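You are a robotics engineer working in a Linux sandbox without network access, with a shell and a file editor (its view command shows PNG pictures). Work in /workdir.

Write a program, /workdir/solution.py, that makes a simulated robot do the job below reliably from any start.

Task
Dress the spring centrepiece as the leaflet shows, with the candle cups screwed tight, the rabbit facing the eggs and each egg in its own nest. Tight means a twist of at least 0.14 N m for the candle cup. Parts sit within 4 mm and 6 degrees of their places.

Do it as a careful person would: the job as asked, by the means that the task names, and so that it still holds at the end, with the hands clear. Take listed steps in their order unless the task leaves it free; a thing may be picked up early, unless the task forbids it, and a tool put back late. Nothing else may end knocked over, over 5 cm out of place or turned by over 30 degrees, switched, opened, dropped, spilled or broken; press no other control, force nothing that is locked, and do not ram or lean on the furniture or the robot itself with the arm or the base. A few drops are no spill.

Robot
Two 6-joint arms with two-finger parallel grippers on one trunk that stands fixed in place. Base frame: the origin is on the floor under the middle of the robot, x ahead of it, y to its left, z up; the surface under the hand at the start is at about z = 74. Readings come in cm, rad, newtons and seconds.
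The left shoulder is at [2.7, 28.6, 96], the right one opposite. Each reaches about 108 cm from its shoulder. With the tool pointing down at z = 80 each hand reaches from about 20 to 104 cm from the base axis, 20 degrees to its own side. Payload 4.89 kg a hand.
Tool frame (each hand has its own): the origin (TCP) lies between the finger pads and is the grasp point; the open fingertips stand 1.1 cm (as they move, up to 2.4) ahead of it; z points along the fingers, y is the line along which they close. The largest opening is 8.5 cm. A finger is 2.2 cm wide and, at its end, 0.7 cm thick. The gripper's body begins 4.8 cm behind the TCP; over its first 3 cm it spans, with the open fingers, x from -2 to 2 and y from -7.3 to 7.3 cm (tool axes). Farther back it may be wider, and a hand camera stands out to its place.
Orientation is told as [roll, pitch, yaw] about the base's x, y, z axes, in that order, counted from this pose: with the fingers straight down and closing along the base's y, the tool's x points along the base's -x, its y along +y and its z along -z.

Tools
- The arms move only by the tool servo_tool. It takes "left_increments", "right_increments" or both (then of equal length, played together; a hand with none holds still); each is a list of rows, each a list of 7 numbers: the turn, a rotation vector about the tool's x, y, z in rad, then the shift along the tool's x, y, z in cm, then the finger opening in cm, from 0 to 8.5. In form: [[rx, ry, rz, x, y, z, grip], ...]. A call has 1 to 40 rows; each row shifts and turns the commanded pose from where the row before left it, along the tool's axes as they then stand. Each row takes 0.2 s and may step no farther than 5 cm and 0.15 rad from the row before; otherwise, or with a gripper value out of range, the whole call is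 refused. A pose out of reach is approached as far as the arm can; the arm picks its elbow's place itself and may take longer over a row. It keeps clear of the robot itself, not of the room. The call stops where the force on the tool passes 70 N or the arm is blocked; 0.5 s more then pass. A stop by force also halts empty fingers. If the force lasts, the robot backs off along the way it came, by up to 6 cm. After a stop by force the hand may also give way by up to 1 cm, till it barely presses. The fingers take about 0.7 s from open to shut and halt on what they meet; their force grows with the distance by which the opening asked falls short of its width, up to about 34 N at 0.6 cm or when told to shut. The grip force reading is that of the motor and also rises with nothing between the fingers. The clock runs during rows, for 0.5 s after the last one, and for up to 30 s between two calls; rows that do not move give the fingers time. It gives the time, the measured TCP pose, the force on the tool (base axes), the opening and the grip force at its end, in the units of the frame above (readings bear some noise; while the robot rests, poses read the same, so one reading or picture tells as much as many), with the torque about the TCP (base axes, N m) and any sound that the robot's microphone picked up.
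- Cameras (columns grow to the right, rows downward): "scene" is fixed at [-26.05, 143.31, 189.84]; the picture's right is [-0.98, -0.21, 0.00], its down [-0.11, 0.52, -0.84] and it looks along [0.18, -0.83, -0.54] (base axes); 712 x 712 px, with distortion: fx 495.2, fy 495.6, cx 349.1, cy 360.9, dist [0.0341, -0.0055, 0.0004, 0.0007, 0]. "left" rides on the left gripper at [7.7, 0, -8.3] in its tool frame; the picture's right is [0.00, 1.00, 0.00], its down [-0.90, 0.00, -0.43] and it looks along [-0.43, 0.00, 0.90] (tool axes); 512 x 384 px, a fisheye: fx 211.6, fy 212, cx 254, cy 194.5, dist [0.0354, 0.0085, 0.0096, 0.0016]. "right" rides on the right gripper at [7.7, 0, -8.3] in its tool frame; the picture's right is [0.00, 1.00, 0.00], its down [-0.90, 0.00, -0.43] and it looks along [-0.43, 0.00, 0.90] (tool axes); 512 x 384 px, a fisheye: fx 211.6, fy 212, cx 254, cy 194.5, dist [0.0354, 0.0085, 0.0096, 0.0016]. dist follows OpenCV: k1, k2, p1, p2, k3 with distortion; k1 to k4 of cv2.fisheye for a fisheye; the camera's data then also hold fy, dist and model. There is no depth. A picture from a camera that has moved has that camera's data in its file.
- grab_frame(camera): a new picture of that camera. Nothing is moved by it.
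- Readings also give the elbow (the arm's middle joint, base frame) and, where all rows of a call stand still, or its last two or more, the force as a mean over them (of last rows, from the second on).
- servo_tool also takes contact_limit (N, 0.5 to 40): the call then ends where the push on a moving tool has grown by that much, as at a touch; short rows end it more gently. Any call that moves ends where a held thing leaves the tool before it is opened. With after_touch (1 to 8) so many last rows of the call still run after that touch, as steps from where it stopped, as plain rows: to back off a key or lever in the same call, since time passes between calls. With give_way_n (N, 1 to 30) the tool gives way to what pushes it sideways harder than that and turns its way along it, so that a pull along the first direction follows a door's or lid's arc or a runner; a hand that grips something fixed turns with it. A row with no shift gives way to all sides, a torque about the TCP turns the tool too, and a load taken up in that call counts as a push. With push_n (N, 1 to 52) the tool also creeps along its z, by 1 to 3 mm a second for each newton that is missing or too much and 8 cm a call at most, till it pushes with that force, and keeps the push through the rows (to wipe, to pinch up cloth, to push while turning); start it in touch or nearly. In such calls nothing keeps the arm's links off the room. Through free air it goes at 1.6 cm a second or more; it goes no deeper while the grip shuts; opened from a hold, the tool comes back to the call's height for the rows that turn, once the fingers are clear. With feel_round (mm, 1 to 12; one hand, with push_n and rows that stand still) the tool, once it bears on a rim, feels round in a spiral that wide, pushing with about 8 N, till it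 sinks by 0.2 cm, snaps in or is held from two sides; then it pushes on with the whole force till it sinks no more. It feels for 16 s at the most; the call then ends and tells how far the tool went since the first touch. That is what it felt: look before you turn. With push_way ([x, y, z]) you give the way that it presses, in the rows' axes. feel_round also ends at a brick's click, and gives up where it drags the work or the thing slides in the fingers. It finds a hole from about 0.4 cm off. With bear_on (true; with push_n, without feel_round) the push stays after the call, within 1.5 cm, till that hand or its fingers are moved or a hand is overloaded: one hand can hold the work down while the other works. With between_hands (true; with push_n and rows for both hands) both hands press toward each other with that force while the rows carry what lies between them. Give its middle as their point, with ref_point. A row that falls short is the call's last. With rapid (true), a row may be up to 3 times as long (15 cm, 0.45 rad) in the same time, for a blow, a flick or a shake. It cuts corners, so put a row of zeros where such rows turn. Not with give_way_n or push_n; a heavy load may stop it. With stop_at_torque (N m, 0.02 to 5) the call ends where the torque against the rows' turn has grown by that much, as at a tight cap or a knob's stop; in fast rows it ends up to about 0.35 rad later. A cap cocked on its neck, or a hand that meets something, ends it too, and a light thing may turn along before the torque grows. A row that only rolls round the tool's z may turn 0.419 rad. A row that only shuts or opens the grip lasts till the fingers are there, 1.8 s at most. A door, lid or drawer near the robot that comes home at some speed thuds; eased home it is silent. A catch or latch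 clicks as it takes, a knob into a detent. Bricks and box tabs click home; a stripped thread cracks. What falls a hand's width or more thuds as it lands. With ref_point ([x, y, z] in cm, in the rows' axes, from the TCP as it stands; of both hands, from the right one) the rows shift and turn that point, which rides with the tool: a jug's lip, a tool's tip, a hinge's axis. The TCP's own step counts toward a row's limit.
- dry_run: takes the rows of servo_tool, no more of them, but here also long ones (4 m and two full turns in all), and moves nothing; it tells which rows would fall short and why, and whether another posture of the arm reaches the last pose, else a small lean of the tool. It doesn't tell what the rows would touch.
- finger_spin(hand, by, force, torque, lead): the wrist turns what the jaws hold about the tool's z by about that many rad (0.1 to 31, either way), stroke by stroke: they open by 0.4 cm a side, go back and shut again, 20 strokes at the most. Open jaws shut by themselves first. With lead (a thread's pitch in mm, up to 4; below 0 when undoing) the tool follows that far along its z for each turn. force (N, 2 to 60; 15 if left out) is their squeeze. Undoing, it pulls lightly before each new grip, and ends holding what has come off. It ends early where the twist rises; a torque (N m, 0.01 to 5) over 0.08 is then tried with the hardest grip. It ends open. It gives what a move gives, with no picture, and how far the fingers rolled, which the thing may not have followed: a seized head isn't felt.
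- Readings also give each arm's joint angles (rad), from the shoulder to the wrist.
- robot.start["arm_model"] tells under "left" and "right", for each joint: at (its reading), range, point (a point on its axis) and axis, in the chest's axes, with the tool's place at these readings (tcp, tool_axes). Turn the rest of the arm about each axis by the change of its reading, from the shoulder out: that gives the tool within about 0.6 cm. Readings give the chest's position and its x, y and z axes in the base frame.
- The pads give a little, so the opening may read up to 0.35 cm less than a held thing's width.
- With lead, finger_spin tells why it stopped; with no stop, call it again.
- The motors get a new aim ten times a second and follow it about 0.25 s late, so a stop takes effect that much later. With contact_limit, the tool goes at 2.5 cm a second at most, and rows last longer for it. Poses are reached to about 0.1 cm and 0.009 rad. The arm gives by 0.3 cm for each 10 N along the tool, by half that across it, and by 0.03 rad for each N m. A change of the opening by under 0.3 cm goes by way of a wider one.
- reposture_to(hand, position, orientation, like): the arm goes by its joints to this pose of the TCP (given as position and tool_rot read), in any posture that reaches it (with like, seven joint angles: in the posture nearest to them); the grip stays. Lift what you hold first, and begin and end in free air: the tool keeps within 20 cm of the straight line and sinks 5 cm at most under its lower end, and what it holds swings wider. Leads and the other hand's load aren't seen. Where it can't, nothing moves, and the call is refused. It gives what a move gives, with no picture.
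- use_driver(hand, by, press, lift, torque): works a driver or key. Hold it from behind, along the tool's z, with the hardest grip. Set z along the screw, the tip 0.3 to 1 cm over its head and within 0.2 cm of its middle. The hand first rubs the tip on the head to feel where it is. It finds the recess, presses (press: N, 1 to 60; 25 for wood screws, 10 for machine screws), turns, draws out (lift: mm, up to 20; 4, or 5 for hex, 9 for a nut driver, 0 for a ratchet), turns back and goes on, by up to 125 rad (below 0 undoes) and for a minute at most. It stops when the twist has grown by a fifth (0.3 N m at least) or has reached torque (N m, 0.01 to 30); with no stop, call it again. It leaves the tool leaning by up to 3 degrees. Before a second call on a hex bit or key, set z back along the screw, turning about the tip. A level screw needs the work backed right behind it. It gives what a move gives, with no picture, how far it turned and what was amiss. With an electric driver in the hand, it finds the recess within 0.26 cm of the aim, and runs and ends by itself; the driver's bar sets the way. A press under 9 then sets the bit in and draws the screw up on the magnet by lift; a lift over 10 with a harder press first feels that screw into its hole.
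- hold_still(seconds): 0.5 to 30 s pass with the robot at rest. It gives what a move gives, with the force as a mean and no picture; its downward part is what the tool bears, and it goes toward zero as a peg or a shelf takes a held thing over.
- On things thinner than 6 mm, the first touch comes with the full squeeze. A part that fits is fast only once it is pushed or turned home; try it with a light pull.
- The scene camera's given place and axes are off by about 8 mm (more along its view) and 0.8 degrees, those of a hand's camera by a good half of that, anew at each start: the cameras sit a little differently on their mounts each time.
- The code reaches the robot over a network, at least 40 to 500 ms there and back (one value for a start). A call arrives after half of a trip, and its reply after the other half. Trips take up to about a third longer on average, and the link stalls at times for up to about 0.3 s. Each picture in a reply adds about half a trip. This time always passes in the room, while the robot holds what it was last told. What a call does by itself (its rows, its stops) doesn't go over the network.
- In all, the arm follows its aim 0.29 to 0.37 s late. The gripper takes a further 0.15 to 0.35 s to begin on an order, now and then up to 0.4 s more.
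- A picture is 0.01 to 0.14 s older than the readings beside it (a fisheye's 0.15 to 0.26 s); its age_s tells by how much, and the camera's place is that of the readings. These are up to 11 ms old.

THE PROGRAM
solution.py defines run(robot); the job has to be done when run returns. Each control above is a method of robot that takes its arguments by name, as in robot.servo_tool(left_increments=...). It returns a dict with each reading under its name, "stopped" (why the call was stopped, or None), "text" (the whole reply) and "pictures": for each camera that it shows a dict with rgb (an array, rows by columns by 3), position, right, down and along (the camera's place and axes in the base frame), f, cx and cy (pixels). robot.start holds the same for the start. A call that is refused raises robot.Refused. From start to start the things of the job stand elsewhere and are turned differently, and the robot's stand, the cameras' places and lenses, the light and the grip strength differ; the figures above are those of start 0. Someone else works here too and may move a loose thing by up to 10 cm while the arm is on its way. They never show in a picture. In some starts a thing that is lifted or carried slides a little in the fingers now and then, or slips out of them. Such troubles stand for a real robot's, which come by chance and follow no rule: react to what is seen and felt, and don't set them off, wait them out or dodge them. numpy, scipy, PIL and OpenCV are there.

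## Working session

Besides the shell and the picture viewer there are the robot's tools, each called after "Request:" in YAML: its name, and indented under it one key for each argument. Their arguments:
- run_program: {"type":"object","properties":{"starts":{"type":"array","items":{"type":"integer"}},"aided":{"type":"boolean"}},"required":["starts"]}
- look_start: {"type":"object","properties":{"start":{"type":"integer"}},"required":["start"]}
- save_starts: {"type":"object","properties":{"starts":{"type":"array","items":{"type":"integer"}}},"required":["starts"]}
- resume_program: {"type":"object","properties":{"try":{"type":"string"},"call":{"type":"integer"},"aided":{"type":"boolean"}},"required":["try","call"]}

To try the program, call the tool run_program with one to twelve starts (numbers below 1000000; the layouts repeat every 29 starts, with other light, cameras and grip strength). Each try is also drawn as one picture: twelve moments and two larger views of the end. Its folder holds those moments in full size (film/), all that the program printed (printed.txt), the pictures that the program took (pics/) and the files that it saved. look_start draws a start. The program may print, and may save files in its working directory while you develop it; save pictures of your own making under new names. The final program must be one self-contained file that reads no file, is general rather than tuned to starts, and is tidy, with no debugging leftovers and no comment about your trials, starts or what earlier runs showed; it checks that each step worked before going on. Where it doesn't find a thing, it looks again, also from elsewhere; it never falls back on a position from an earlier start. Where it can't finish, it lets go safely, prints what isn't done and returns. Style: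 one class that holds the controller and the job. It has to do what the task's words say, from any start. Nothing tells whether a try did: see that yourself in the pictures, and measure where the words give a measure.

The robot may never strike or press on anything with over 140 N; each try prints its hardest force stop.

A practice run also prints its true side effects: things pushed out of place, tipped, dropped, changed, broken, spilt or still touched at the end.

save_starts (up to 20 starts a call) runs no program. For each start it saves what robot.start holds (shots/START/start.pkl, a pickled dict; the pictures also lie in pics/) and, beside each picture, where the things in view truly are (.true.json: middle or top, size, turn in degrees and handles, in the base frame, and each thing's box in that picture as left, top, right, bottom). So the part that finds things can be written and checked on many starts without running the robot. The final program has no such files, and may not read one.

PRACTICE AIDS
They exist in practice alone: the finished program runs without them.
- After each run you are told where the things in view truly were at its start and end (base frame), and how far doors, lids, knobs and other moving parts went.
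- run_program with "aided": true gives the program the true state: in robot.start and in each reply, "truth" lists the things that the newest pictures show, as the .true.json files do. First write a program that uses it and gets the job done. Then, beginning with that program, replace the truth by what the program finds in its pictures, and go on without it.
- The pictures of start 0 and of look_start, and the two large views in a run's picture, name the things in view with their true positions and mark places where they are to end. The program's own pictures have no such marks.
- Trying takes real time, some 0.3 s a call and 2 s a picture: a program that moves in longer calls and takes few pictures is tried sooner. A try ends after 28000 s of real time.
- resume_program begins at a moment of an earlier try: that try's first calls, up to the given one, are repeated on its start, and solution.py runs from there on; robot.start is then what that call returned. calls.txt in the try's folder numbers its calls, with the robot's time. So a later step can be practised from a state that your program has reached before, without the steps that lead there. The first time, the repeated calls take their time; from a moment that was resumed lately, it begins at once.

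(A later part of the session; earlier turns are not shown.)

Request:
run_program:
  starts: [200,201,202,203,204,205,206,207,208,209,210,222]

```text
start 200: the program ran to its end; ended at 1164 s after 530 calls; force stops 0; side effects: none; picture: runs/033_start200/film.png
truly, at the start (base frame, cm): moss bed middle [59.2, -12.1, 76.0], turned -92.0 degrees; picket fence middle [58.3, 16.9, 78.7], turned -82.0 degrees; picket fence middle [63.8, 17.7, 78.7], turned -82.0 degrees; picket fence middle [69.2, 18.6, 78.7], turned -82.0 degrees; wooden carrot middle [49.1, -36.0, 78.5], turned -89.0 degrees; boxwood ball middle [38.2, -17.1, 75.8], turned 102.0 degrees; wooden carrot middle [54.3, -36.0, 78.5], turned -89.0 degrees; boxwood ball middle [74.2, -48.9, 75.8], turned 56.0 degrees; wooden carrot middle [59.5, -35.9, 78.5], turned -89.0 degrees; boxwood ball middle [39.5, -53.7, 75.8], turned -113.0 degrees; wooden carrot middle [64.7, -35.8, 78.5], turned -89.0 degrees; boxwood ball middle [59.5, -52.3, 75.8], turned -23.0 degrees; wooden egg middle [37.9, -34.0, 76.4], turned -97.0 degrees; wooden egg middle [42.2, -42.7, 76.4], turned 48.0 degrees; wooden egg middle [51.7, -49.2, 76.4], turned -17.0 degrees; wooden egg middle [42.5, -26.0, 76.4], turned -72.0 degrees
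truly, at the end (base frame, cm): moss bed middle [59.2, -12.1, 76.0], turned -92.0 degrees; picket fence middle [66.7, -23.3, 78.9], turned -92.0 degrees; picket fence middle [67.1, -12.3, 78.9], turned -92.0 degrees; picket fence middle [67.4, -1.3, 78.9], turned -91.0 degrees; wooden carrot middle [57.5, 0.2, 78.7], turned -77.0 degrees; boxwood ball middle [62.5, -27.2, 78.8], turned 54.0 degrees; wooden carrot middle [56.5, -5.8, 78.7], turned -46.0 degrees; boxwood ball middle [52.8, 2.9, 78.8], turned 23.0 degrees; wooden carrot middle [56.2, -18.3, 78.7], turned -76.0 degrees; boxwood ball middle [52.3, -27.0, 78.8], turned 54.0 degrees; wooden carrot middle [56.8, -24.2, 78.7], turned -76.0 degrees; boxwood ball middle [63.1, 2.7, 78.8], turned 118.0 degrees; wooden egg middle [52.7, -2.4, 78.1], turned 4.0 degrees; wooden egg middle [52.9, -8.7, 78.1], turned 106.0 degrees; wooden egg middle [52.6, -14.8, 78.1], turned 12.0 degrees; wooden egg middle [52.3, -21.1, 78.1], turned 15.0 degrees
Trouble: the fingers missed the carrot.
The centrepiece is dressed.
[530 1164] cpu 59 mem 579

start 201: the program ran to its end; ended at 1211 s after 480 calls; force stops 0; side effects: none; picture: runs/033_start201/film.png
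truly, at the start (base frame, cm): moss bed middle [71.4, -1.3, 76.0], turned -87.0 degrees; picket fence middle [68.2, 29.3, 78.7], turned -103.0 degrees; picket fence middle [73.6, 28.1, 78.7], turned -103.0 degrees; picket fence middle [78.9, 26.8, 78.7], turned -103.0 degrees; wooden carrot middle [64.0, -24.4, 78.5], turned -90.0 degrees; boxwood ball middle [94.8, -36.6, 75.8], turned 82.0 degrees; wooden carrot middle [69.2, -24.4, 78.5], turned -90.0 degrees; boxwood ball middle [54.6, -36.4, 75.8], turned 104.0 degrees; wooden carrot middle [74.4, -24.4, 78.5], turned -90.0 degrees; boxwood ball middle [68.1, -46.9, 75.8], turned -100.0 degrees; wooden carrot middle [79.6, -24.5, 78.5], turned -90.0 degrees; boxwood ball middle [49.8, -27.5, 75.8], turned -126.0 degrees; wooden egg middle [53.8, -16.3, 76.4], turned 161.0 degrees; wooden egg middle [55.1, -10.0, 76.4], turned -178.0 degrees; wooden egg middle [52.3, -4.1, 76.4], turned 7.0 degrees; wooden egg middle [53.6, 3.6, 76.4], turned 53.0 degrees
truly, at the end (base frame, cm): moss bed middle [71.3, -1.3, 76.0], turned -87.0 degrees; picket fence middle [79.7, -11.9, 78.9], turned 93.0 degrees; picket fence middle [79.2, -1.0, 78.9], turned 93.0 degrees; picket fence middle [78.7, 10.1, 78.9], turned 93.0 degrees; wooden carrot middle [68.7, 10.7, 78.7], turned -87.0 degrees; boxwood ball middle [65.5, -16.6, 78.8], turned 165.0 degrees; wooden carrot middle [68.3, 4.8, 78.7], turned -87.0 degrees; boxwood ball middle [75.8, -16.2, 78.8], turned 63.0 degrees; wooden carrot middle [68.9, -7.8, 78.7], turned -87.0 degrees; boxwood ball middle [64.0, 13.2, 78.8], turned -133.0 degrees; wooden carrot middle [70.0, -13.6, 78.7], turned -73.0 degrees; boxwood ball middle [74.1, 13.7, 78.8], turned 126.0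 degrees; wooden egg middle [64.3, 7.8, 78.1], turned -121.0 degrees; wooden egg middle [64.5, 1.3, 78.1], turned -162.0 degrees; wooden egg middle [64.9, -4.9, 78.1], turned -19.0 degrees; wooden egg middle [65.3, -11.1, 78.1], turned -4.0 degrees
The centrepiece is dressed.
[480 1211] cpu 53 mem 488

start 202: the program ran to its end; ended at 1143 s after 511 calls; force stops 0; side effects: none; picture: runs/033_start202/film.png
truly, at the start (base frame, cm): moss bed middle [72.2, -10.7, 76.0], turned -93.0 degrees; picket fence middle [66.7, 17.2, 78.7], turned -92.0 degrees; picket fence middle [72.2, 17.0, 78.7], turned -92.0 degrees; picket fence middle [77.7, 16.8, 78.7], turned -92.0 degrees; wooden carrot middle [60.4, -39.7, 78.5], turned -70.0 degrees; boxwood ball middle [74.9, -44.9, 76.3], turned -41.0 degrees; wooden carrot middle [65.3, -37.9, 78.5], turned -70.0 degrees; boxwood ball middle [90.2, -35.0, 75.8], turned -179.0 degrees; wooden carrot middle [70.2, -36.2, 78.5], turned -70.0 degrees; boxwood ball middle [79.4, -39.4, 76.9], turned -2.0 degrees; wooden carrot middle [75.1, -34.4, 78.5], turned -70.0 degrees; boxwood ball middle [48.6, -34.0, 75.8], turned 91.0 degrees; wooden egg middle [49.9, -39.5, 76.4], turned 3.0 degrees; wooden egg middle [49.9, -50.6, 76.4], turned -132.0 degrees; wooden egg middle [55.2, -24.8, 76.4], turned 79.0 degrees; wooden egg middle [55.4, -18.5, 76.4], turned -47.0 degrees
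truly, at the end (base frame, cm): moss bed middle [72.1, -10.7, 76.0], turned -93.0 degrees; picket fence middle [79.5, -22.0, 78.9], turned -93.0 degrees; picket fence middle [80.0, -11.0, 78.9], turned -92.0 degrees; picket fence middle [80.5, -0.1, 78.9], turned -93.0 degrees; wooden carrot middle [70.7, 1.6, 78.7], turned -58.0 degrees; boxwood ball middle [64.8, -25.3, 78.8], turned 117.0 degrees; wooden carrot middle [69.6, -4.4, 78.7], turned -58.0 degrees; boxwood ball middle [66.2, 4.5, 78.8], turned 132.0 degrees; wooden carrot middle [69.1, -16.7, 78.7], turned -75.0 degrees; boxwood ball middle [76.5, 4.1, 78.8], turned 176.0 degrees; wooden carrot middle [69.6, -22.7, 78.7], turned -58.0 degrees; boxwood ball middle [75.0, -25.9, 78.8], turned 57.0 degrees; wooden egg middle [66.1, -1.0, 78.1], turned 103.0 degrees; wooden egg middle [65.6, -7.1, 78.1], turned -76.0 degrees; wooden egg middle [65.5, -13.5, 78.1], turned 76.0 degrees; wooden egg middle [65.1, -19.8, 78.1], turned 11.0 degrees
The centrepiece is dressed.
[511 1143] cpu 56 mem 511

start 203: the program ran to its end; ended at 1211 s after 527 calls; force stops 0; side effects: none; picture: runs/033_start203/film.png
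truly, at the start (base frame, cm): moss bed middle [77.4, -11.2, 76.0], turned -85.0 degrees; picket fence middle [69.8, 20.4, 78.7], turned -95.0 degrees; picket fence middle [75.2, 19.9, 78.7], turned -95.0 degrees; picket fence middle [80.7, 19.4, 78.7], turned -95.0 degrees; wooden carrot middle [69.5, -36.0, 78.5], turned -90.0 degrees; boxwood ball middle [99.7, -47.8, 75.8], turned 0.0 degrees; wooden carrot middle [74.7, -36.0, 78.5], turned -90.0 degrees; boxwood ball middle [80.0, -45.8, 76.4], turned -48.0 degrees; wooden carrot middle [79.9, -36.0, 78.5], turned -90.0 degrees; boxwood ball middle [59.1, -33.7, 75.8], turned 48.0 degrees; wooden carrot middle [85.1, -36.0, 78.5], turned -90.0 degrees; boxwood ball middle [68.1, -50.3, 75.8], turned 26.0 degrees; wooden egg middle [59.2, -51.0, 76.4], turned -104.0 degrees; wooden egg middle [68.1, -58.3, 76.4], turned -99.0 degrees; wooden egg middle [76.8, -54.1, 76.4], turned -154.0 degrees; wooden egg middle [56.6, -21.2, 76.4], turned 164.0 degrees
truly, at the end (base frame, cm): moss bed middle [77.4, -11.1, 76.0], turned -85.0 degrees; picket fence middle [86.2, -21.4, 78.9], turned -85.0 degrees; picket fence middle [85.2, -10.4, 78.9], turned -85.0 degrees; picket fence middle [84.3, 0.4, 78.9], turned -85.0 degrees; wooden carrot middle [74.4, 0.9, 78.7], turned -85.0 degrees; boxwood ball middle [82.1, -25.6, 78.8], turned 170.0 degrees; wooden carrot middle [74.1, -5.2, 78.7], turned -85.0 degrees; boxwood ball middle [72.1, -26.6, 78.8], turned 131.0 degrees; wooden carrot middle [75.1, -17.6, 78.7], turned -85.0 degrees; boxwood ball middle [79.6, 4.0, 78.8], turned -10.0 degrees; wooden carrot middle [76.4, -23.5, 78.7], turned -70.0 degrees; boxwood ball middle [69.5, 3.1, 78.8], turned 95.0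 degrees; wooden egg middle [70.1, -2.3, 78.1], turned 21.0 degrees; wooden egg middle [70.5, -8.5, 78.1], turned -67.0 degrees; wooden egg middle [71.0, -14.8, 78.1], turned -134.0 degrees; wooden egg middle [71.7, -21.0, 78.1], turned -116.0 degrees
Trouble: the boxwood ball has slid too far in the fingers.
The centrepiece is dressed.
[527 1211] cpu 56 mem 510

start 204: the program ran to its end; ended at 1208 s after 542 calls; force stops 0; side effects: none; picture: runs/033_start204/film.png
truly, at the start (base frame, cm): moss bed middle [60.7, 3.9, 76.0], turned -92.0 degrees; picket fence middle [61.9, 34.1, 78.7], turned -83.0 degrees; picket fence middle [67.4, 34.8, 78.7], turned -83.0 degrees; picket fence middle [72.8, 35.4, 78.7], turned -83.0 degrees; wooden carrot middle [54.1, -19.8, 78.5], turned -100.0 degrees; boxwood ball middle [65.7, -40.6, 75.8], turned 141.0 degrees; wooden carrot middle [59.2, -20.7, 78.5], turned -100.0 degrees; boxwood ball middle [42.7, -18.9, 75.8], turned -15.0 degrees; wooden carrot middle [64.4, -21.6, 78.5], turned -100.0 degrees; boxwood ball middle [80.0, -28.0, 75.8], turned 113.0 degrees; wooden carrot middle [69.5, -22.5, 78.5], turned -100.0 degrees; boxwood ball middle [74.9, -20.3, 75.8], turned -172.0 degrees; wooden egg middle [44.6, -27.0, 76.4], turned 99.0 degrees; wooden egg middle [44.2, -1.7, 76.4], turned 167.0 degrees; wooden egg middle [50.7, -41.9, 76.4], turned -119.0 degrees; wooden egg middle [45.5, -8.2, 76.4], turned -89.0 degrees
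truly, at the end (base frame, cm): moss bed middle [60.7, 3.9, 76.0], turned -92.0 degrees; picket fence middle [68.2, -7.3, 78.9], turned -92.0 degrees; picket fence middle [68.5, 3.6, 78.9], turned -92.0 degrees; picket fence middle [68.9, 14.6, 78.9], turned -91.0 degrees; wooden carrot middle [59.0, 16.1, 78.7], turned -71.0 degrees; boxwood ball middle [64.5, 18.6, 78.8], turned 107.0 degrees; wooden carrot middle [58.0, 10.2, 78.7], turned -116.0 degrees; boxwood ball middle [53.6, -10.8, 78.8], turned -178.0 degrees; wooden carrot middle [57.7, -2.4, 78.7], turned -101.0 degrees; boxwood ball middle [54.5, 18.9, 78.8], turned 72.0 degrees; wooden carrot middle [58.4, -8.3, 78.7], turned -87.0 degrees; boxwood ball middle [63.7, -11.2, 78.8], turned 133.0 degrees; wooden egg middle [54.4, 13.6, 78.1], turned -172.0 degrees; wooden egg middle [54.2, 7.1, 78.1], turned -166.0 degrees; wooden egg middle [54.1, 1.0, 78.1], turned -107.0 degrees; wooden egg middle [53.7, -5.3, 78.1], turned -31.0 degrees
Trouble: the fingers missed the candle cup.
The centrepiece is dressed.
[542 1208] cpu 61 mem 510

start 205: the program ran to its end; ended at 1090 s after 479 calls; force stops 0; side effects: none; picture: runs/033_start205/film.png
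truly, at the start (base frame, cm): moss bed middle [60.8, -7.0, 76.0], turned -90.0 degrees; picket fence middle [55.6, 20.7, 78.7], turned -95.0 degrees; picket fence middle [61.1, 20.3, 78.7], turned -95.0 degrees; picket fence middle [66.6, 19.8, 78.7], turned -95.0 degrees; wooden carrot middle [56.2, -32.5, 78.5], turned -90.0 degrees; boxwood ball middle [56.2, -38.5, 78.6], turned -90.0 degrees; wooden carrot middle [61.4, -32.5, 78.5], turned -90.0 degrees; boxwood ball middle [74.1, -47.6, 75.8], turned 133.0 degrees; wooden carrot middle [66.6, -32.5, 78.5], turned -90.0 degrees; boxwood ball middle [45.8, -43.9, 75.8], turned -126.0 degrees; wooden carrot middle [71.8, -32.5, 78.5], turned -90.0 degrees; boxwood ball middle [75.0, -22.4, 75.8], turned 161.0 degrees; wooden egg middle [43.6, -10.4, 76.4], turned -10.0 degrees; wooden egg middle [54.2, -46.2, 76.4], turned 140.0 degrees; wooden egg middle [45.7, -30.0, 76.4], turned -172.0 degrees; wooden egg middle [45.1, 0.5, 76.4], turned 86.0 degrees
truly, at the end (base frame, cm): moss bed middle [60.8, -7.0, 76.0], turned -90.0 degrees; picket fence middle [68.7, -7.1, 78.9], turned -90.0 degrees; picket fence middle [68.6, -18.0, 78.9], turned -90.0 degrees; picket fence middle [68.7, 4.0, 78.9], turned -90.0 degrees; wooden carrot middle [58.8, 5.2, 78.7], turned -45.0 degrees; boxwood ball middle [64.3, 7.8, 78.8], turned -46.0 degrees; wooden carrot middle [58.0, -0.7, 78.7], turned -90.0 degrees; boxwood ball middle [64.2, -22.0, 78.8], turned 137.0 degrees; wooden carrot middle [57.9, -13.3, 78.7], turned -90.0 degrees; boxwood ball middle [54.2, 7.9, 78.8], turned 14.0 degrees; wooden carrot middle [58.7, -19.3, 78.7], turned -75.0 degrees; boxwood ball middle [53.9, -22.0, 78.8], turned 176.0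 degrees; wooden egg middle [54.2, 2.3, 78.1], turned 49.0 degrees; wooden egg middle [54.0, -3.8, 78.1], turned -173.0 degrees; wooden egg middle [54.1, -10.3, 78.1], turned -172.0 degrees; wooden egg middle [54.2, -16.2, 78.1], turned 146.0 degrees
The centrepiece is dressed.
[479 1090] cpu 53 mem 561

start 206: the program ran to its end; ended at 1112 s after 462 calls; force stops 0; side effects: none; picture: runs/033_start206/film.png
truly, at the start (base frame, cm): moss bed middle [73.7, -17.1, 76.0], turned -97.0 degrees; picket fence middle [70.2, 10.6, 78.7], turned -90.0 degrees; picket fence middle [75.7, 10.6, 78.7], turned -90.0 degrees; picket fence middle [81.2, 10.6, 78.7], turned -90.0 degrees; wooden carrot middle [64.5, -41.0, 78.5], turned -90.0 degrees; boxwood ball middle [89.4, -49.3, 75.8], turned -57.0 degrees; wooden carrot middle [69.7, -41.0, 78.5], turned -90.0 degrees; boxwood ball middle [71.2, -51.7, 76.4], turned 3.0 degrees; wooden carrot middle [74.9, -41.0, 78.5], turned -90.0 degrees; boxwood ball middle [64.9, -56.4, 75.8], turned -173.0 degrees; wooden carrot middle [80.1, -41.0, 78.5], turned -90.0 degrees; boxwood ball middle [55.4, -59.2, 75.8], turned 77.0 degrees; wooden egg middle [55.6, -37.4, 76.4], turned -1.0 degrees; wooden egg middle [57.5, -52.1, 76.4], turned 90.0 degrees; wooden egg middle [52.6, -46.1, 76.4], turned 45.0 degrees; wooden egg middle [56.2, -30.3, 76.4], turned -11.0 degrees
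truly, at the end (base frame, cm): moss bed middle [73.7, -17.0, 76.0], turned -97.0 degrees; picket fence middle [80.2, -29.0, 78.9], turned -97.0 degrees; picket fence middle [81.5, -18.0, 78.9], turned -97.0 degrees; picket fence middle [82.8, -7.0, 78.9], turned -97.0 degrees; wooden carrot middle [73.2, -4.8, 78.7], turned -82.0 degrees; boxwood ball middle [75.5, -32.4, 78.8], turned 53.0 degrees; wooden carrot middle [71.6, -10.6, 78.7], turned -82.0 degrees; boxwood ball middle [65.2, -31.1, 78.8], turned 114.0 degrees; wooden carrot middle [70.1, -22.9, 78.7], turned -82.0 degrees; boxwood ball middle [68.9, -1.5, 78.8], turned 114.0 degrees; wooden carrot middle [70.2, -28.9, 78.7], turned -67.0 degrees; boxwood ball middle [78.9, -2.7, 78.8], turned 114.0 degrees; wooden egg middle [68.3, -6.8, 78.1], turned 97.0 degrees; wooden egg middle [67.5, -13.0, 78.1], turned 143.0 degrees; wooden egg middle [66.9, -19.4, 78.1], turned 53.0 degrees; wooden egg middle [66.1, -25.7, 78.1], turned 71.0 degrees
The centrepiece is dressed.
[462 1112] cpu 54 mem 545

start 207: the program ran to its end; ended at 1299 s after 502 calls; force stops 0; side effects: none; picture: runs/033_start207/film.png
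truly, at the start (base frame, cm): moss bed middle [64.2, -16.4, 76.0], turned -88.0 degrees; picket fence middle [50.9, 11.6, 78.7], turned -94.0 degrees; picket fence middle [56.4, 11.2, 78.7], turned -94.0 degrees; picket fence middle [61.9, 10.8, 78.7], turned -94.0 degrees; wooden carrot middle [54.5, -41.0, 78.5], turned -90.0 degrees; boxwood ball middle [44.8, -55.0, 75.8], turned -146.0 degrees; wooden carrot middle [59.7, -41.0, 78.5], turned -90.0 degrees; boxwood ball middle [79.9, -51.0, 75.8], turned 102.0 degrees; wooden carrot middle [64.9, -41.0, 78.5], turned -90.0 degrees; boxwood ball middle [40.5, -44.8, 75.8], turned 168.0 degrees; wooden carrot middle [70.1, -41.0, 78.5], turned -90.0 degrees; boxwood ball middle [64.4, -57.8, 75.8], turned 18.0 degrees; wooden egg middle [46.2, -18.6, 76.4], turned 38.0 degrees; wooden egg middle [47.8, -43.5, 76.4], turned 49.0 degrees; wooden egg middle [53.1, -55.8, 76.4], turned -161.0 degrees; wooden egg middle [46.9, -32.8, 76.4], turned -45.0 degrees
truly, at the end (base frame, cm): moss bed middle [64.2, -16.4, 76.0], turned -88.0 degrees; picket fence middle [71.7, -5.2, 78.9], turned -88.0 degrees; picket fence middle [72.4, -27.1, 78.9], turned 92.0 degrees; picket fence middle [72.0, -16.1, 78.9], turned -88.0 degrees; wooden carrot middle [61.7, -4.3, 78.7], turned -73.0 degrees; boxwood ball middle [57.8, -31.5, 78.8], turned 152.0 degrees; wooden carrot middle [61.2, -10.3, 78.7], turned -81.0 degrees; boxwood ball middle [57.1, -1.8, 78.8], turned -167.0 degrees; wooden carrot middle [61.5, -22.8, 78.7], turned -73.0 degrees; boxwood ball middle [67.2, -1.2, 78.8], turned 122.0 degrees; wooden carrot middle [62.6, -28.7, 78.7], turned -60.0 degrees; boxwood ball middle [68.2, -31.2, 78.8], turned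 62.0 degrees; wooden egg middle [57.4, -7.3, 78.1], turned 115.0 degrees; wooden egg middle [57.6, -13.5, 78.1], turned 66.0 degrees; wooden egg middle [57.8, -19.7, 78.1], turned -129.0 degrees; wooden egg middle [58.0, -26.1, 78.1], turned 47.0 degrees
The centrepiece is dressed.
[502 1299] cpu 53 mem 568

start 208: the program ran to its end; ended at 1100 s after 481 calls; force stops 0; side effects: none; picture: runs/033_start208/film.png
truly, at the start (base frame, cm): moss bed middle [76.5, -13.5, 76.0], turned -91.0 degrees; picket fence middle [75.8, 20.5, 78.7], turned -116.0 degrees; picket fence middle [80.8, 18.1, 78.7], turned -116.0 degrees; picket fence middle [85.7, 15.7, 78.7], turned -116.0 degrees; wooden carrot middle [69.5, -36.0, 78.5], turned -90.0 degrees; boxwood ball middle [64.3, -45.0, 75.8], turned -134.0 degrees; wooden carrot middle [74.7, -36.0, 78.5], turned -90.0 degrees; boxwood ball middle [73.8, -50.3, 75.8], turned -135.0 degrees; wooden carrot middle [79.9, -36.0, 78.5], turned -90.0 degrees; boxwood ball middle [63.5, -54.8, 75.7], turned 16.0 degrees; wooden carrot middle [85.1, -36.0, 78.5], turned -90.0 degrees; boxwood ball middle [95.5, -43.4, 75.8], turned -128.0 degrees; wooden egg middle [57.7, -24.9, 76.4], turned -104.0 degrees; wooden egg middle [81.6, -50.3, 76.4], turned -59.0 degrees; wooden egg middle [60.2, -39.4, 76.4], turned 87.0 degrees; wooden egg middle [60.3, -3.7, 76.4], turned -13.0 degrees
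truly, at the end (base frame, cm): moss bed middle [76.5, -13.5, 76.0], turned -91.0 degrees; picket fence middle [84.1, -24.7, 78.9], turned -92.0 degrees; picket fence middle [84.4, -13.6, 78.9], turned -91.0 degrees; picket fence middle [84.6, -2.8, 78.9], turned 89.0 degrees; wooden carrot middle [74.8, -1.3, 78.7], turned -91.0 degrees; boxwood ball middle [69.5, -28.2, 78.8], turned -10.0 degrees; wooden carrot middle [73.9, -7.1, 78.7], turned -91.0 degrees; boxwood ball middle [79.6, -28.4, 78.8], turned 47.0 degrees; wooden carrot middle [73.5, -19.7, 78.7], turned -91.0 degrees; boxwood ball middle [80.3, 1.3, 78.8], turned 135.0 degrees; wooden carrot middle [74.2, -25.7, 78.7], turned -77.0 degrees; boxwood ball middle [70.2, 1.6, 78.8], turned 78.0 degrees; wooden egg middle [70.2, -3.9, 78.1], turned -16.0 degrees; wooden egg middle [70.0, -10.2, 78.1], turned -16.0 degrees; wooden egg middle [69.9, -16.4, 78.1], turned 101.0 degrees; wooden egg middle [69.7, -22.8, 78.1], turned 45.0 degrees
Trouble: the fingers missed the candle cup.
The centrepiece is dressed.
[481 1100] cpu 51 mem 522

start 209: the program ran to its end; ended at 1313 s after 521 calls; force stops 0; side effects: none; picture: runs/033_start209/film.png
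truly, at the start (base frame, cm): moss bed middle [77.7, -12.6, 76.0], turned -95.0 degrees; picket fence middle [78.0, 15.6, 78.7], turned -82.0 degrees; picket fence middle [83.5, 16.3, 78.7], turned -82.0 degrees; picket fence middle [88.9, 17.1, 78.7], turned -82.0 degrees; wooden carrot middle [69.5, -36.0, 78.5], turned -90.0 degrees; boxwood ball middle [91.2, -43.4, 75.8], turned -3.0 degrees; wooden carrot middle [74.7, -36.0, 78.5], turned -90.0 degrees; boxwood ball middle [58.0, -26.2, 75.8], turned 168.0 degrees; wooden carrot middle [79.9, -36.0, 78.5], turned -90.0 degrees; boxwood ball middle [82.6, -46.3, 75.8], turned 85.0 degrees; wooden carrot middle [85.1, -36.0, 78.5], turned -90.0 degrees; boxwood ball middle [71.8, -53.2, 75.8], turned 115.0 degrees; wooden egg middle [59.1, -45.0, 76.4], turned -93.0 degrees; wooden egg middle [58.7, -36.4, 76.4], turned 180.0 degrees; wooden egg middle [63.7, -53.9, 76.4], turned 100.0 degrees; wooden egg middle [61.8, -8.4, 76.4], turned -36.0 degrees
truly, at the end (base frame, cm): moss bed middle [77.7, -12.6, 76.0], turned -95.0 degrees; picket fence middle [84.7, -24.2, 78.9], turned -95.0 degrees; picket fence middle [85.6, -13.2, 78.9], turned -94.0 degrees; picket fence middle [86.4, -2.3, 78.9], turned -95.0 degrees; wooden carrot middle [76.6, -0.2, 78.7], turned -94.0 degrees; boxwood ball middle [72.3, 2.8, 78.8], turned 117.0 degrees; wooden carrot middle [75.4, -6.1, 78.7], turned -94.0 degrees; boxwood ball middle [82.4, 1.9, 78.8], turned 111.0 degrees; wooden carrot middle [74.4, -18.7, 78.7], turned -94.0 degrees; boxwood ball middle [70.1, -26.8, 78.8], turned 79.0 degrees; wooden carrot middle [74.7, -24.6, 78.7], turned -80.0 degrees; boxwood ball middle [80.2, -27.9, 78.8], turned 56.0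 degrees; wooden egg middle [72.0, -2.7, 78.1], turned 8.0 degrees; wooden egg middle [71.3, -9.1, 78.1], turned -140.0 degrees; wooden egg middle [70.8, -15.1, 78.1], turned 126.0 degrees; wooden egg middle [70.5, -21.4, 78.1], turned 35.0 degrees
The centrepiece is dressed.
[521 1313] cpu 53 mem 507

start 210: the program ran to its end; ended at 1276 s after 467 calls; force stops 0; side effects: none; picture: runs/033_start210/film.png
truly, at the start (base frame, cm): moss bed middle [69.8, -7.6, 76.0], turned -90.0 degrees; picket fence middle [59.2, 25.1, 78.7], turned -86.0 degrees; picket fence middle [64.7, 25.4, 78.7], turned -86.0 degrees; picket fence middle [70.2, 25.8, 78.7], turned -86.0 degrees; wooden carrot middle [64.1, -30.7, 78.5], turned -88.0 degrees; boxwood ball middle [64.3, -36.7, 78.6], turned -88.0 degrees; wooden carrot middle [69.3, -30.5, 78.5], turned -88.0 degrees; boxwood ball middle [94.6, -39.8, 75.8], turned 104.0 degrees; wooden carrot middle [74.5, -30.4, 78.5], turned -88.0 degrees; boxwood ball middle [78.3, -39.7, 76.6], turned 12.0 degrees; wooden carrot middle [79.7, -30.2, 78.5], turned -88.0 degrees; boxwood ball middle [59.1, -52.8, 75.8], turned 1.0 degrees; wooden egg middle [66.1, -48.6, 76.4], turned -75.0 degrees; wooden egg middle [52.6, -40.3, 76.4], turned -104.0 degrees; wooden egg middle [53.3, -29.6, 76.4], turned 98.0 degrees; wooden egg middle [54.6, -13.7, 76.4], turned -16.0 degrees
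truly, at the end (base frame, cm): moss bed middle [69.7, -7.6, 76.0], turned -90.0 degrees; picket fence middle [77.6, -18.6, 78.9], turned -90.0 degrees; picket fence middle [77.6, -7.6, 78.9], turned -90.0 degrees; picket fence middle [77.6, 3.4, 78.9], turned -90.0 degrees; wooden carrot middle [67.0, -1.4, 78.7], turned -43.0 degrees; boxwood ball middle [73.2, 7.4, 78.8], turned -44.0 degrees; wooden carrot middle [67.8, 4.7, 78.7], turned -88.0 degrees; boxwood ball middle [63.2, -22.5, 78.8], turned -47.0 degrees; wooden carrot middle [67.0, -13.8, 78.7], turned -88.0 degrees; boxwood ball middle [63.1, 7.3, 78.8], turned 150.0 degrees; wooden carrot middle [67.8, -19.8, 78.7], turned -73.0 degrees; boxwood ball middle [73.2, -22.4, 78.8], turned 60.0 degrees; wooden egg middle [63.4, 1.8, 78.1], turned 28.0 degrees; wooden egg middle [63.3, -4.5, 78.1], turned -51.0 degrees; wooden egg middle [63.2, -10.7, 78.1], turned 98.0 degrees; wooden egg middle [63.2, -16.9, 78.1], turned 58.0 degrees
Trouble: the boxwood ball slipped out of the fingers.
The centrepiece is dressed.
[467 1275] cpu 48 mem 521

start 222: the program ran to its end; ended at 1224 s after 509 calls; force stops 0; side effects: none; picture: runs/033_start222/film.png
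truly, at the start (base frame, cm): moss bed middle [77.1, -11.2, 76.0], turned -90.0 degrees; picket fence middle [77.2, 17.8, 78.7], turned -88.0 degrees; picket fence middle [82.7, 18.0, 78.7], turned -88.0 degrees; picket fence middle [88.2, 18.2, 78.7], turned -88.0 degrees; wooden carrot middle [70.9, -35.7, 78.5], turned -83.0 degrees; boxwood ball middle [66.2, -57.0, 75.8], turned 16.0 degrees; wooden carrot middle [76.1, -35.1, 78.5], turned -83.0 degrees; boxwood ball middle [98.0, -39.6, 75.8], turned 29.0 degrees; wooden carrot middle [81.3, -34.4, 78.5], turned -83.0 degrees; boxwood ball middle [68.0, -46.8, 75.8], turned -74.0 degrees; wooden carrot middle [86.4, -33.7, 78.5], turned -83.0 degrees; boxwood ball middle [81.1, -53.2, 75.8], turned -53.0 degrees; wooden egg middle [58.6, -42.8, 76.4], turned 172.0 degrees; wooden egg middle [61.2, -28.7, 76.4], turned 119.0 degrees; wooden egg middle [63.5, -35.4, 76.4], turned 99.0 degrees; wooden egg middle [60.8, -5.4, 76.4], turned 146.0 degrees
truly, at the end (base frame, cm): moss bed middle [77.0, -11.2, 76.0], turned -90.0 degrees; picket fence middle [84.9, -22.2, 78.9], turned -90.0 degrees; picket fence middle [84.9, -0.3, 78.9], turned -90.0 degrees; picket fence middle [84.9, -11.3, 78.9], turned -90.0 degrees; wooden carrot middle [75.1, 1.0, 78.7], turned -83.0 degrees; boxwood ball middle [70.7, 3.8, 78.8], turned 120.0 degrees; wooden carrot middle [74.3, -5.0, 78.7], turned -83.0 degrees; boxwood ball middle [70.3, -26.0, 78.8], turned 61.0 degrees; wooden carrot middle [74.2, -17.4, 78.7], turned -82.0 degrees; boxwood ball middle [80.4, -26.1, 78.8], turned 62.0 degrees; wooden carrot middle [75.0, -23.4, 78.7], turned -68.0 degrees; boxwood ball middle [80.6, 3.7, 78.8], turned 120.0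 degrees; wooden egg middle [70.4, -1.7, 78.1], turned -83.0 degrees; wooden egg middle [70.2, -8.1, 78.1], turned 149.0 degrees; wooden egg middle [70.4, -14.3, 78.1], turned 99.0 degrees; wooden egg middle [70.4, -20.5, 78.1], turned -138.0 degrees
The centrepiece is dressed.
[509 1224] cpu 55 mem 514
```

```bash
cd /workdir && python dev/odd.py runs/033_start* | grep -v "{'push_n': 8} None\|CAUGHT. False" | cut -c1-200 | head -80; ls dev
```

```text
===== runs/033_start200
[50 70] PLAN candle cup [38.61 7.99 74.02] lean 0 right [ 2.4 -7.8 3.33] cost 0.8 tilt 0 0 room 2.0 2.0
[82 232] PLAN candle cup [49.29 14.44 74.02] lean 0 left [2.4 7.8 3.33] cost 0.8 tilt 0 0 room 2.0 2.0
[135 420] PLAN fence [63.72 17.65 75.02] lean 0 left [7.88 0. 1.2 ] cost 1.2 tilt 0 0 room 1.9 2.0
     [158 465] servo_tool left {'push_n': 8, 'give_way_n': 2} None [-1.2, 1.9, 8.7] 0.79 [ 67.15 -12.28 81.05]
[221 579] PLAN carrot [ 54.3 -35.96 74.82] lean 0 right [-2.81 6.25 1. ] cost 0.7 tilt 0 0 room 2.0 1.5
     [226 591] TROUBLE fill RuntimeError('the fingers missed the carrot')
[298 733] PLAN boxwood ball [ 34.45 -17.87 75.59] lean 88 right [ 3.49 -14.9 1. ] cost 3.4 tilt 43 45 room 1.3 1.4
     [317 772] servo_tool right {'push_n': 8, 'give_way_n': 2} None [-3.6, 1.5, 4.8] 3.5 [ 62.14 -26.98 81.68]
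[478 1074] PLAN tall candle [56.46 30.75 74.02] lean 0 left [2.4 7.8 4.67] cost 0.8 tilt 0 0 room 2.0 2.0
     [490 1102] held 0.89/1.3 [ 0.1 -0.08 -1.6 ] [-0. -0. -0.] bed [0. 0.]
===== runs/033_start201
[314 856] PLAN boxwood ball [ 83.42 -38.91 75.15] lean 91 right RELAY [ 13.44 -39.5 1.85] cost 7.2 tilt 1 0 room 1.2 2.0
     [317 868] lose boxwood ball [ 83.42 -38.91 75.15]
     [326 884] SEARCH boxwood ball [ 82.37 -44.62 76.98] (array([ 81.36, -43.35, 75.71]), 89)
     [326 884] near 0.18 [-1.01 1.26 0.67] [-2.1 0.5 -6.6] AGAIN
[416 1068] PLAN short candle [63.11 47.33 73.98] lean 0 left [ 2.4 -7.8 4.67] cost 1.4 tilt 0 0 room 2.0 1.0
     [430 1113] servo_tool left {'push_n': 8, 'give_way_n': 2} None [-0.3, 0.0, 6.9] 3.98 [74.14 -8.85 83.32]
===== runs/033_start202
[97 340] PLAN fence [66.61 17.19 74.99] lean 0 right [ 7.88 -11. 1.2 ] cost 1.4 tilt 0 0 room 1.9 1.5
     [111 376] servo_tool right {'push_n': 8, 'give_way_n': 2} None [-2.3, -0.7, 8.1] 0.81 [ 79.47 -22.01 81.18]
[254 643] PLAN boxwood ball [ 81.77 -38.61 74.03] lean 42 right [ 3.49 14.9 1. ] cost 2.5 tilt 11 35 room 1.0 1.5
     [275 689] servo_tool right {'push_n': 8, 'give_way_n': 2} None [0.0, 1.7, 7.6] 3.55 [76. 3.81 81.76]
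[280 694] PLAN boxwood ball [ 44.69 -34.07 75.72] lean 90 right [ 3.49 -14.9 1. ] cost 5.2 tilt 55 35 room 0.5 1.5
     [293 727] servo_tool right {'push_n': 8, 'give_way_n': 2} None [-0.4, 0.2, 7.7] 3.56 [ 74.33 -25.52 81.76]
[315 765] PLAN boxwood ball [ 90.49 -36.37 75.69] lean 89 right [-6.6 14.9 1. ] cost 3.6 tilt 44 45 room 1.3 1.7
     [334 812] servo_tool right {'push_n': 8, 'give_way_n': 2} None [-0.1, 1.2, 4.5] 3.45 [65.52 4.03 81.64]
[339 817] PLAN boxwood ball [ 77.63 -42.32 76.58] lean 98 right RELAY [ 14.08 -35. 1.85] cost 9.7 tilt 17 0 room 0.4 2.0
===== runs/033_start203
[50 72] PLAN candle cup [58.01 -6.16 74. ] lean 0 right [ 2.4 -7.8 3.33] cost 1.0 tilt 0 0 room 2.0 2.0
[81 228] PLAN candle cup [62.17 16.2 74. ] lean 0 left [2.4 7.8 3.33] cost 1.0 tilt 0 0 room 2.0 2.0
[149 458] PLAN fence [80.64 19.37 75. ] lean 0 left [ 7.88 11. 1.2 ] cost 1.7 tilt 15 15 room 2.0 1.6
[260 672] PLAN boxwood ball [ 56.29 -31.1 75.57] lean 88 right [ 3.49 14.9 1. ] cost 3.4 tilt 43 45 room 1.3 1.4
     [263 679] lose boxwood ball [ 56.29 -31.1 75.57]
     [272 699] SEARCH boxwood ball [ 60.55 -35.04 77. ] (array([ 63.79, -30.51, 75.75]), 89)
     [272 699] near 0.43 [ 3.24 4.53 -0.03] [ 1.4 -2.5 -75.2] AGAIN
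[295 745] PLAN boxwood ball [ 99.61 -44.07 75.76] lean 92 right [ 3.49 -14.9 1. ] cost 7.5 tilt 26 70 room 1.4 0.7
     [321 804] servo_tool right {'push_n': 8, 'give_way_n': 2} None [-1.7, -0.9, 5.5] 3.78 [ 82.32 -27.26 81.29]
[344 852] PLAN boxwood ball [ 83.03 -43.54 76.72] lean 100 right [ -6.6 -14.9 1. ] cost 6.0 tilt 33 70 room 1.4 2.0
     [355 878] TROUBLE fill RuntimeError('the boxwood ball has slid too far in the fingers')
[463 1087] PLAN short candle [57.76 26.68 73.99] lean 0 right [ 2.4 -7.8 4.67] cost 1.5 tilt 0 0 room 2.0 1.0
     [477 1124] servo_tool right {'push_n': 8, 'give_way_n': 2} None [-2.2, 0.0, 7.8] 3.96 [ 80.53 -18.7 83.5 ]
===== runs/033_start204
[50 73] PLAN candle cup [41.16 20.29 73.97] lean 0 left [ 2.4 -7.8 3.33] cost 0.7 tilt 0 0 room 2.0 2.0
     [57 95] TROUBLE fill RuntimeError('the fingers missed the candle cup')
[57 95] PLAN candle cup [41.09 20.25 73.96] lean 0 right [ 2.4 -7.8 3.33] cost 0.9 tilt 0 0 room 2.0 2.0
     [61 103] lose candle cup [41.09 20.25 73.96]
     [72 121] SEARCH candle cup [41.09 20.25 76.97] (array([47.46, 23. , 76.17]), 0)
     [72 121] near 0.54 [6.37 2.74 0. ] [-0. -0. -0.] AGAIN
[72 121] PLAN candle cup [47.46 23. 73.97] lean 0 right [ 2.4 -7.8 3.33] cost 1.0 tilt 0 0 room 1.9 2.0
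[103 276] PLAN candle cup [44.41 10.72 73.97] lean 0 left [2.4 7.8 3.33] cost 0.7 tilt 0 0 room 2.0 2.0
[276 686] PLAN boxwood ball [ 63.22 -43.53 75.71] lean 90 right [ 3.49 14.9 1. ] cost 3.8 tilt 45 45 room 1.1 1.1
     [297 733] servo_tool right {'push_n': 8, 'give_way_n': 2} None [2.9, 0.0, 3.9] 3.53 [63.87 18.53 81.65]
[341 812] PLAN boxwood ball [ 76.05 -34.7 75.95] lean 89 right [-6.6 14.9 1. ] cost 3.4 tilt 44 45 room 2.0 1.5
     [344 818] lose boxwood ball [ 76.05 -34.7 75.95]
     [353 834] SEARCH boxwood ball [ 77.23 -40.37 76.97] (array([ 78.81, -39.77, 75.74]), 89)
     [353 834] near 0.16 [ 1.58 0.6 -0.36] [ 0.2 0.5 18.2] AGAIN
[353 834] PLAN boxwood ball [ 75.92 -34.75 75.63] lean 89 right [-6.6 14.9 1. ] cost 3.5 tilt 44 45 room 1.3 1.5
     [375 889] servo_tool right {'push_n': 8, 'give_way_n': 2} None [-3.0, -0.9, 3.3] 3.55 [53.93 18.4 81.66]
[477 1083] PLAN short candle [48.87 42.97 73.97] lean 0 left [ 2.4 -7.8 4.67] cost 1.1 tilt 0 0 room 2.0 1.0
     [496 1129] servo_tool left {'push_n': 8, 'give_way_n': 2} None [-2.3, 0.5, 6.1] 3.98 [62.91 -3.9 83.26]
===== runs/033_start205
[50 70] PLAN candle cup [46.92 25.64 74.03] lean 0 left [ 2.4 -7.8 3.33] cost 0.8 tilt 0 0 room 2.0 2.0
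[126 398] PLAN fence [55.63 20.69 75.03] lean 0 left [7.88 0. 1.2 ] cost 1.2 tilt 0 0 room 2.0 2.0
[168 472] PLAN rabbit [45.69 11.52 74.03] lean 0 left [2.18 0. 2.03] cost 1.0 tilt 0 0 room 2.0 2.0
[319 766] PLAN boxwood ball [ 73.81 -26.02 75.67] lean 89 right [ -6.6 -14.9 1. ] cost 6.1 tilt 19 70 room 0.8 2.0
===== runs/033_start206
[50 78] PLAN candle cup [ 56.64 -23.95 74.01] lean 0 right [ 2.4 -7.8 3.33] cost 0.9 tilt 0 0 room 2.0 2.0
[81 236] PLAN candle cup [54.13 9.37 74.01] lean 0 right [2.4 7.8 3.33] cost 1.0 tilt 0 0 room 2.0 2.0
[149 470] PLAN fence [81.11 10.54 75.01] lean 1 right [ 7.88 11. 1.2 ] cost 1.9 tilt 15 15 room 2.0 1.5
     [169 509] servo_tool right {'push_n': 8, 'give_way_n': 2} None [-2.1, -2.6, 7.4] 0.81 [82.83 -7.24 81.26]
===== runs/033_start207
[285 812] PLAN boxwood ball [ 76.31 -51.76 75.76] lean 93 right RELAY [ 10.92 -39.31 1.85] cost 6.1 tilt 3 0 room 1.2 2.0
     [288 820] lose boxwood ball [ 76.31 -51.76 75.76]
     [297 841] SEARCH boxwood ball [ 81.97 -50.57 76.99] (array([ 84.72, -44.95, 75.69]), 90)
     [297 841] near 0.16 [2.75 5.61 0.26] [ 0.9 -3.2 3.8] AGAIN
[314 879] PLAN boxwood ball [ 77.88 -53.01 75.89] lean 92 right [-6.6 14.9 1. ] cost 3.8 tilt 37 55 room 1.1 1.8
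     [317 886] lose boxwood ball [ 77.88 -53.01 75.89]
     [326 903] SEARCH boxwood ball [ 78.75 -58.74 76.99] (array([ 76.71, -58.36, 75.82]), 87)
     [326 903] near 0.15 [-2.04 0.38 0.14] [ -5.3 0. -23.7] AGAIN
a.png
b.png
ba.py
ba2.py
base.py
cache
cal.py
cal1.pkl
cam.py
collect.py
det.sh
ed.py
fake.py
fitrab.py
fitshape.py
geo.py
hooks.py
kin.py
left.png
lg.sh
lib.py
m0.png
m12.png
m18.png
m24.png
m6.png
mk.sh
mkx.sh
odd.py
ortho.py
regress.py
right.png
scene.png
sheet.py
src_024
src_027
src_030
t.py
t2.py
t_a.py
t_b.py
t_b2.py
t_b3.py
t_ball.py
t_bd.py
t_bed.py
t_cal.py
t_col.py
t_cup.py
t_cup2.py
t_cup3.py
t_det.py
t_doubt.py
t_ex.py
t_first.py
t_fit.py
t_fit2.py
t_held.py
t_leaf.py
t_lie.py
t_margin.py
t_meet.py
t_mos.py
t_nb.py
t_plan.py
t_plot.py
t_proto.py
t_r.py
t_r2.py
t_r3.py
t_rab.py
t_review.py
t_room.py
t_run.py
t_scores.py
t_shape.py
t_slid.py
t_slips.py
t_stats.py
t_stud.py
t_tab.py
t_up.py
t_v.py
t_watch.py
t_watch2.py
t_x.py
t_yaw.py
t_yaw2.py
x1.py
x2.py
x3.py
x_caught.py
x_cup.py
x_drop.py
x_lay.py
x_mix.py
xbase.py
```

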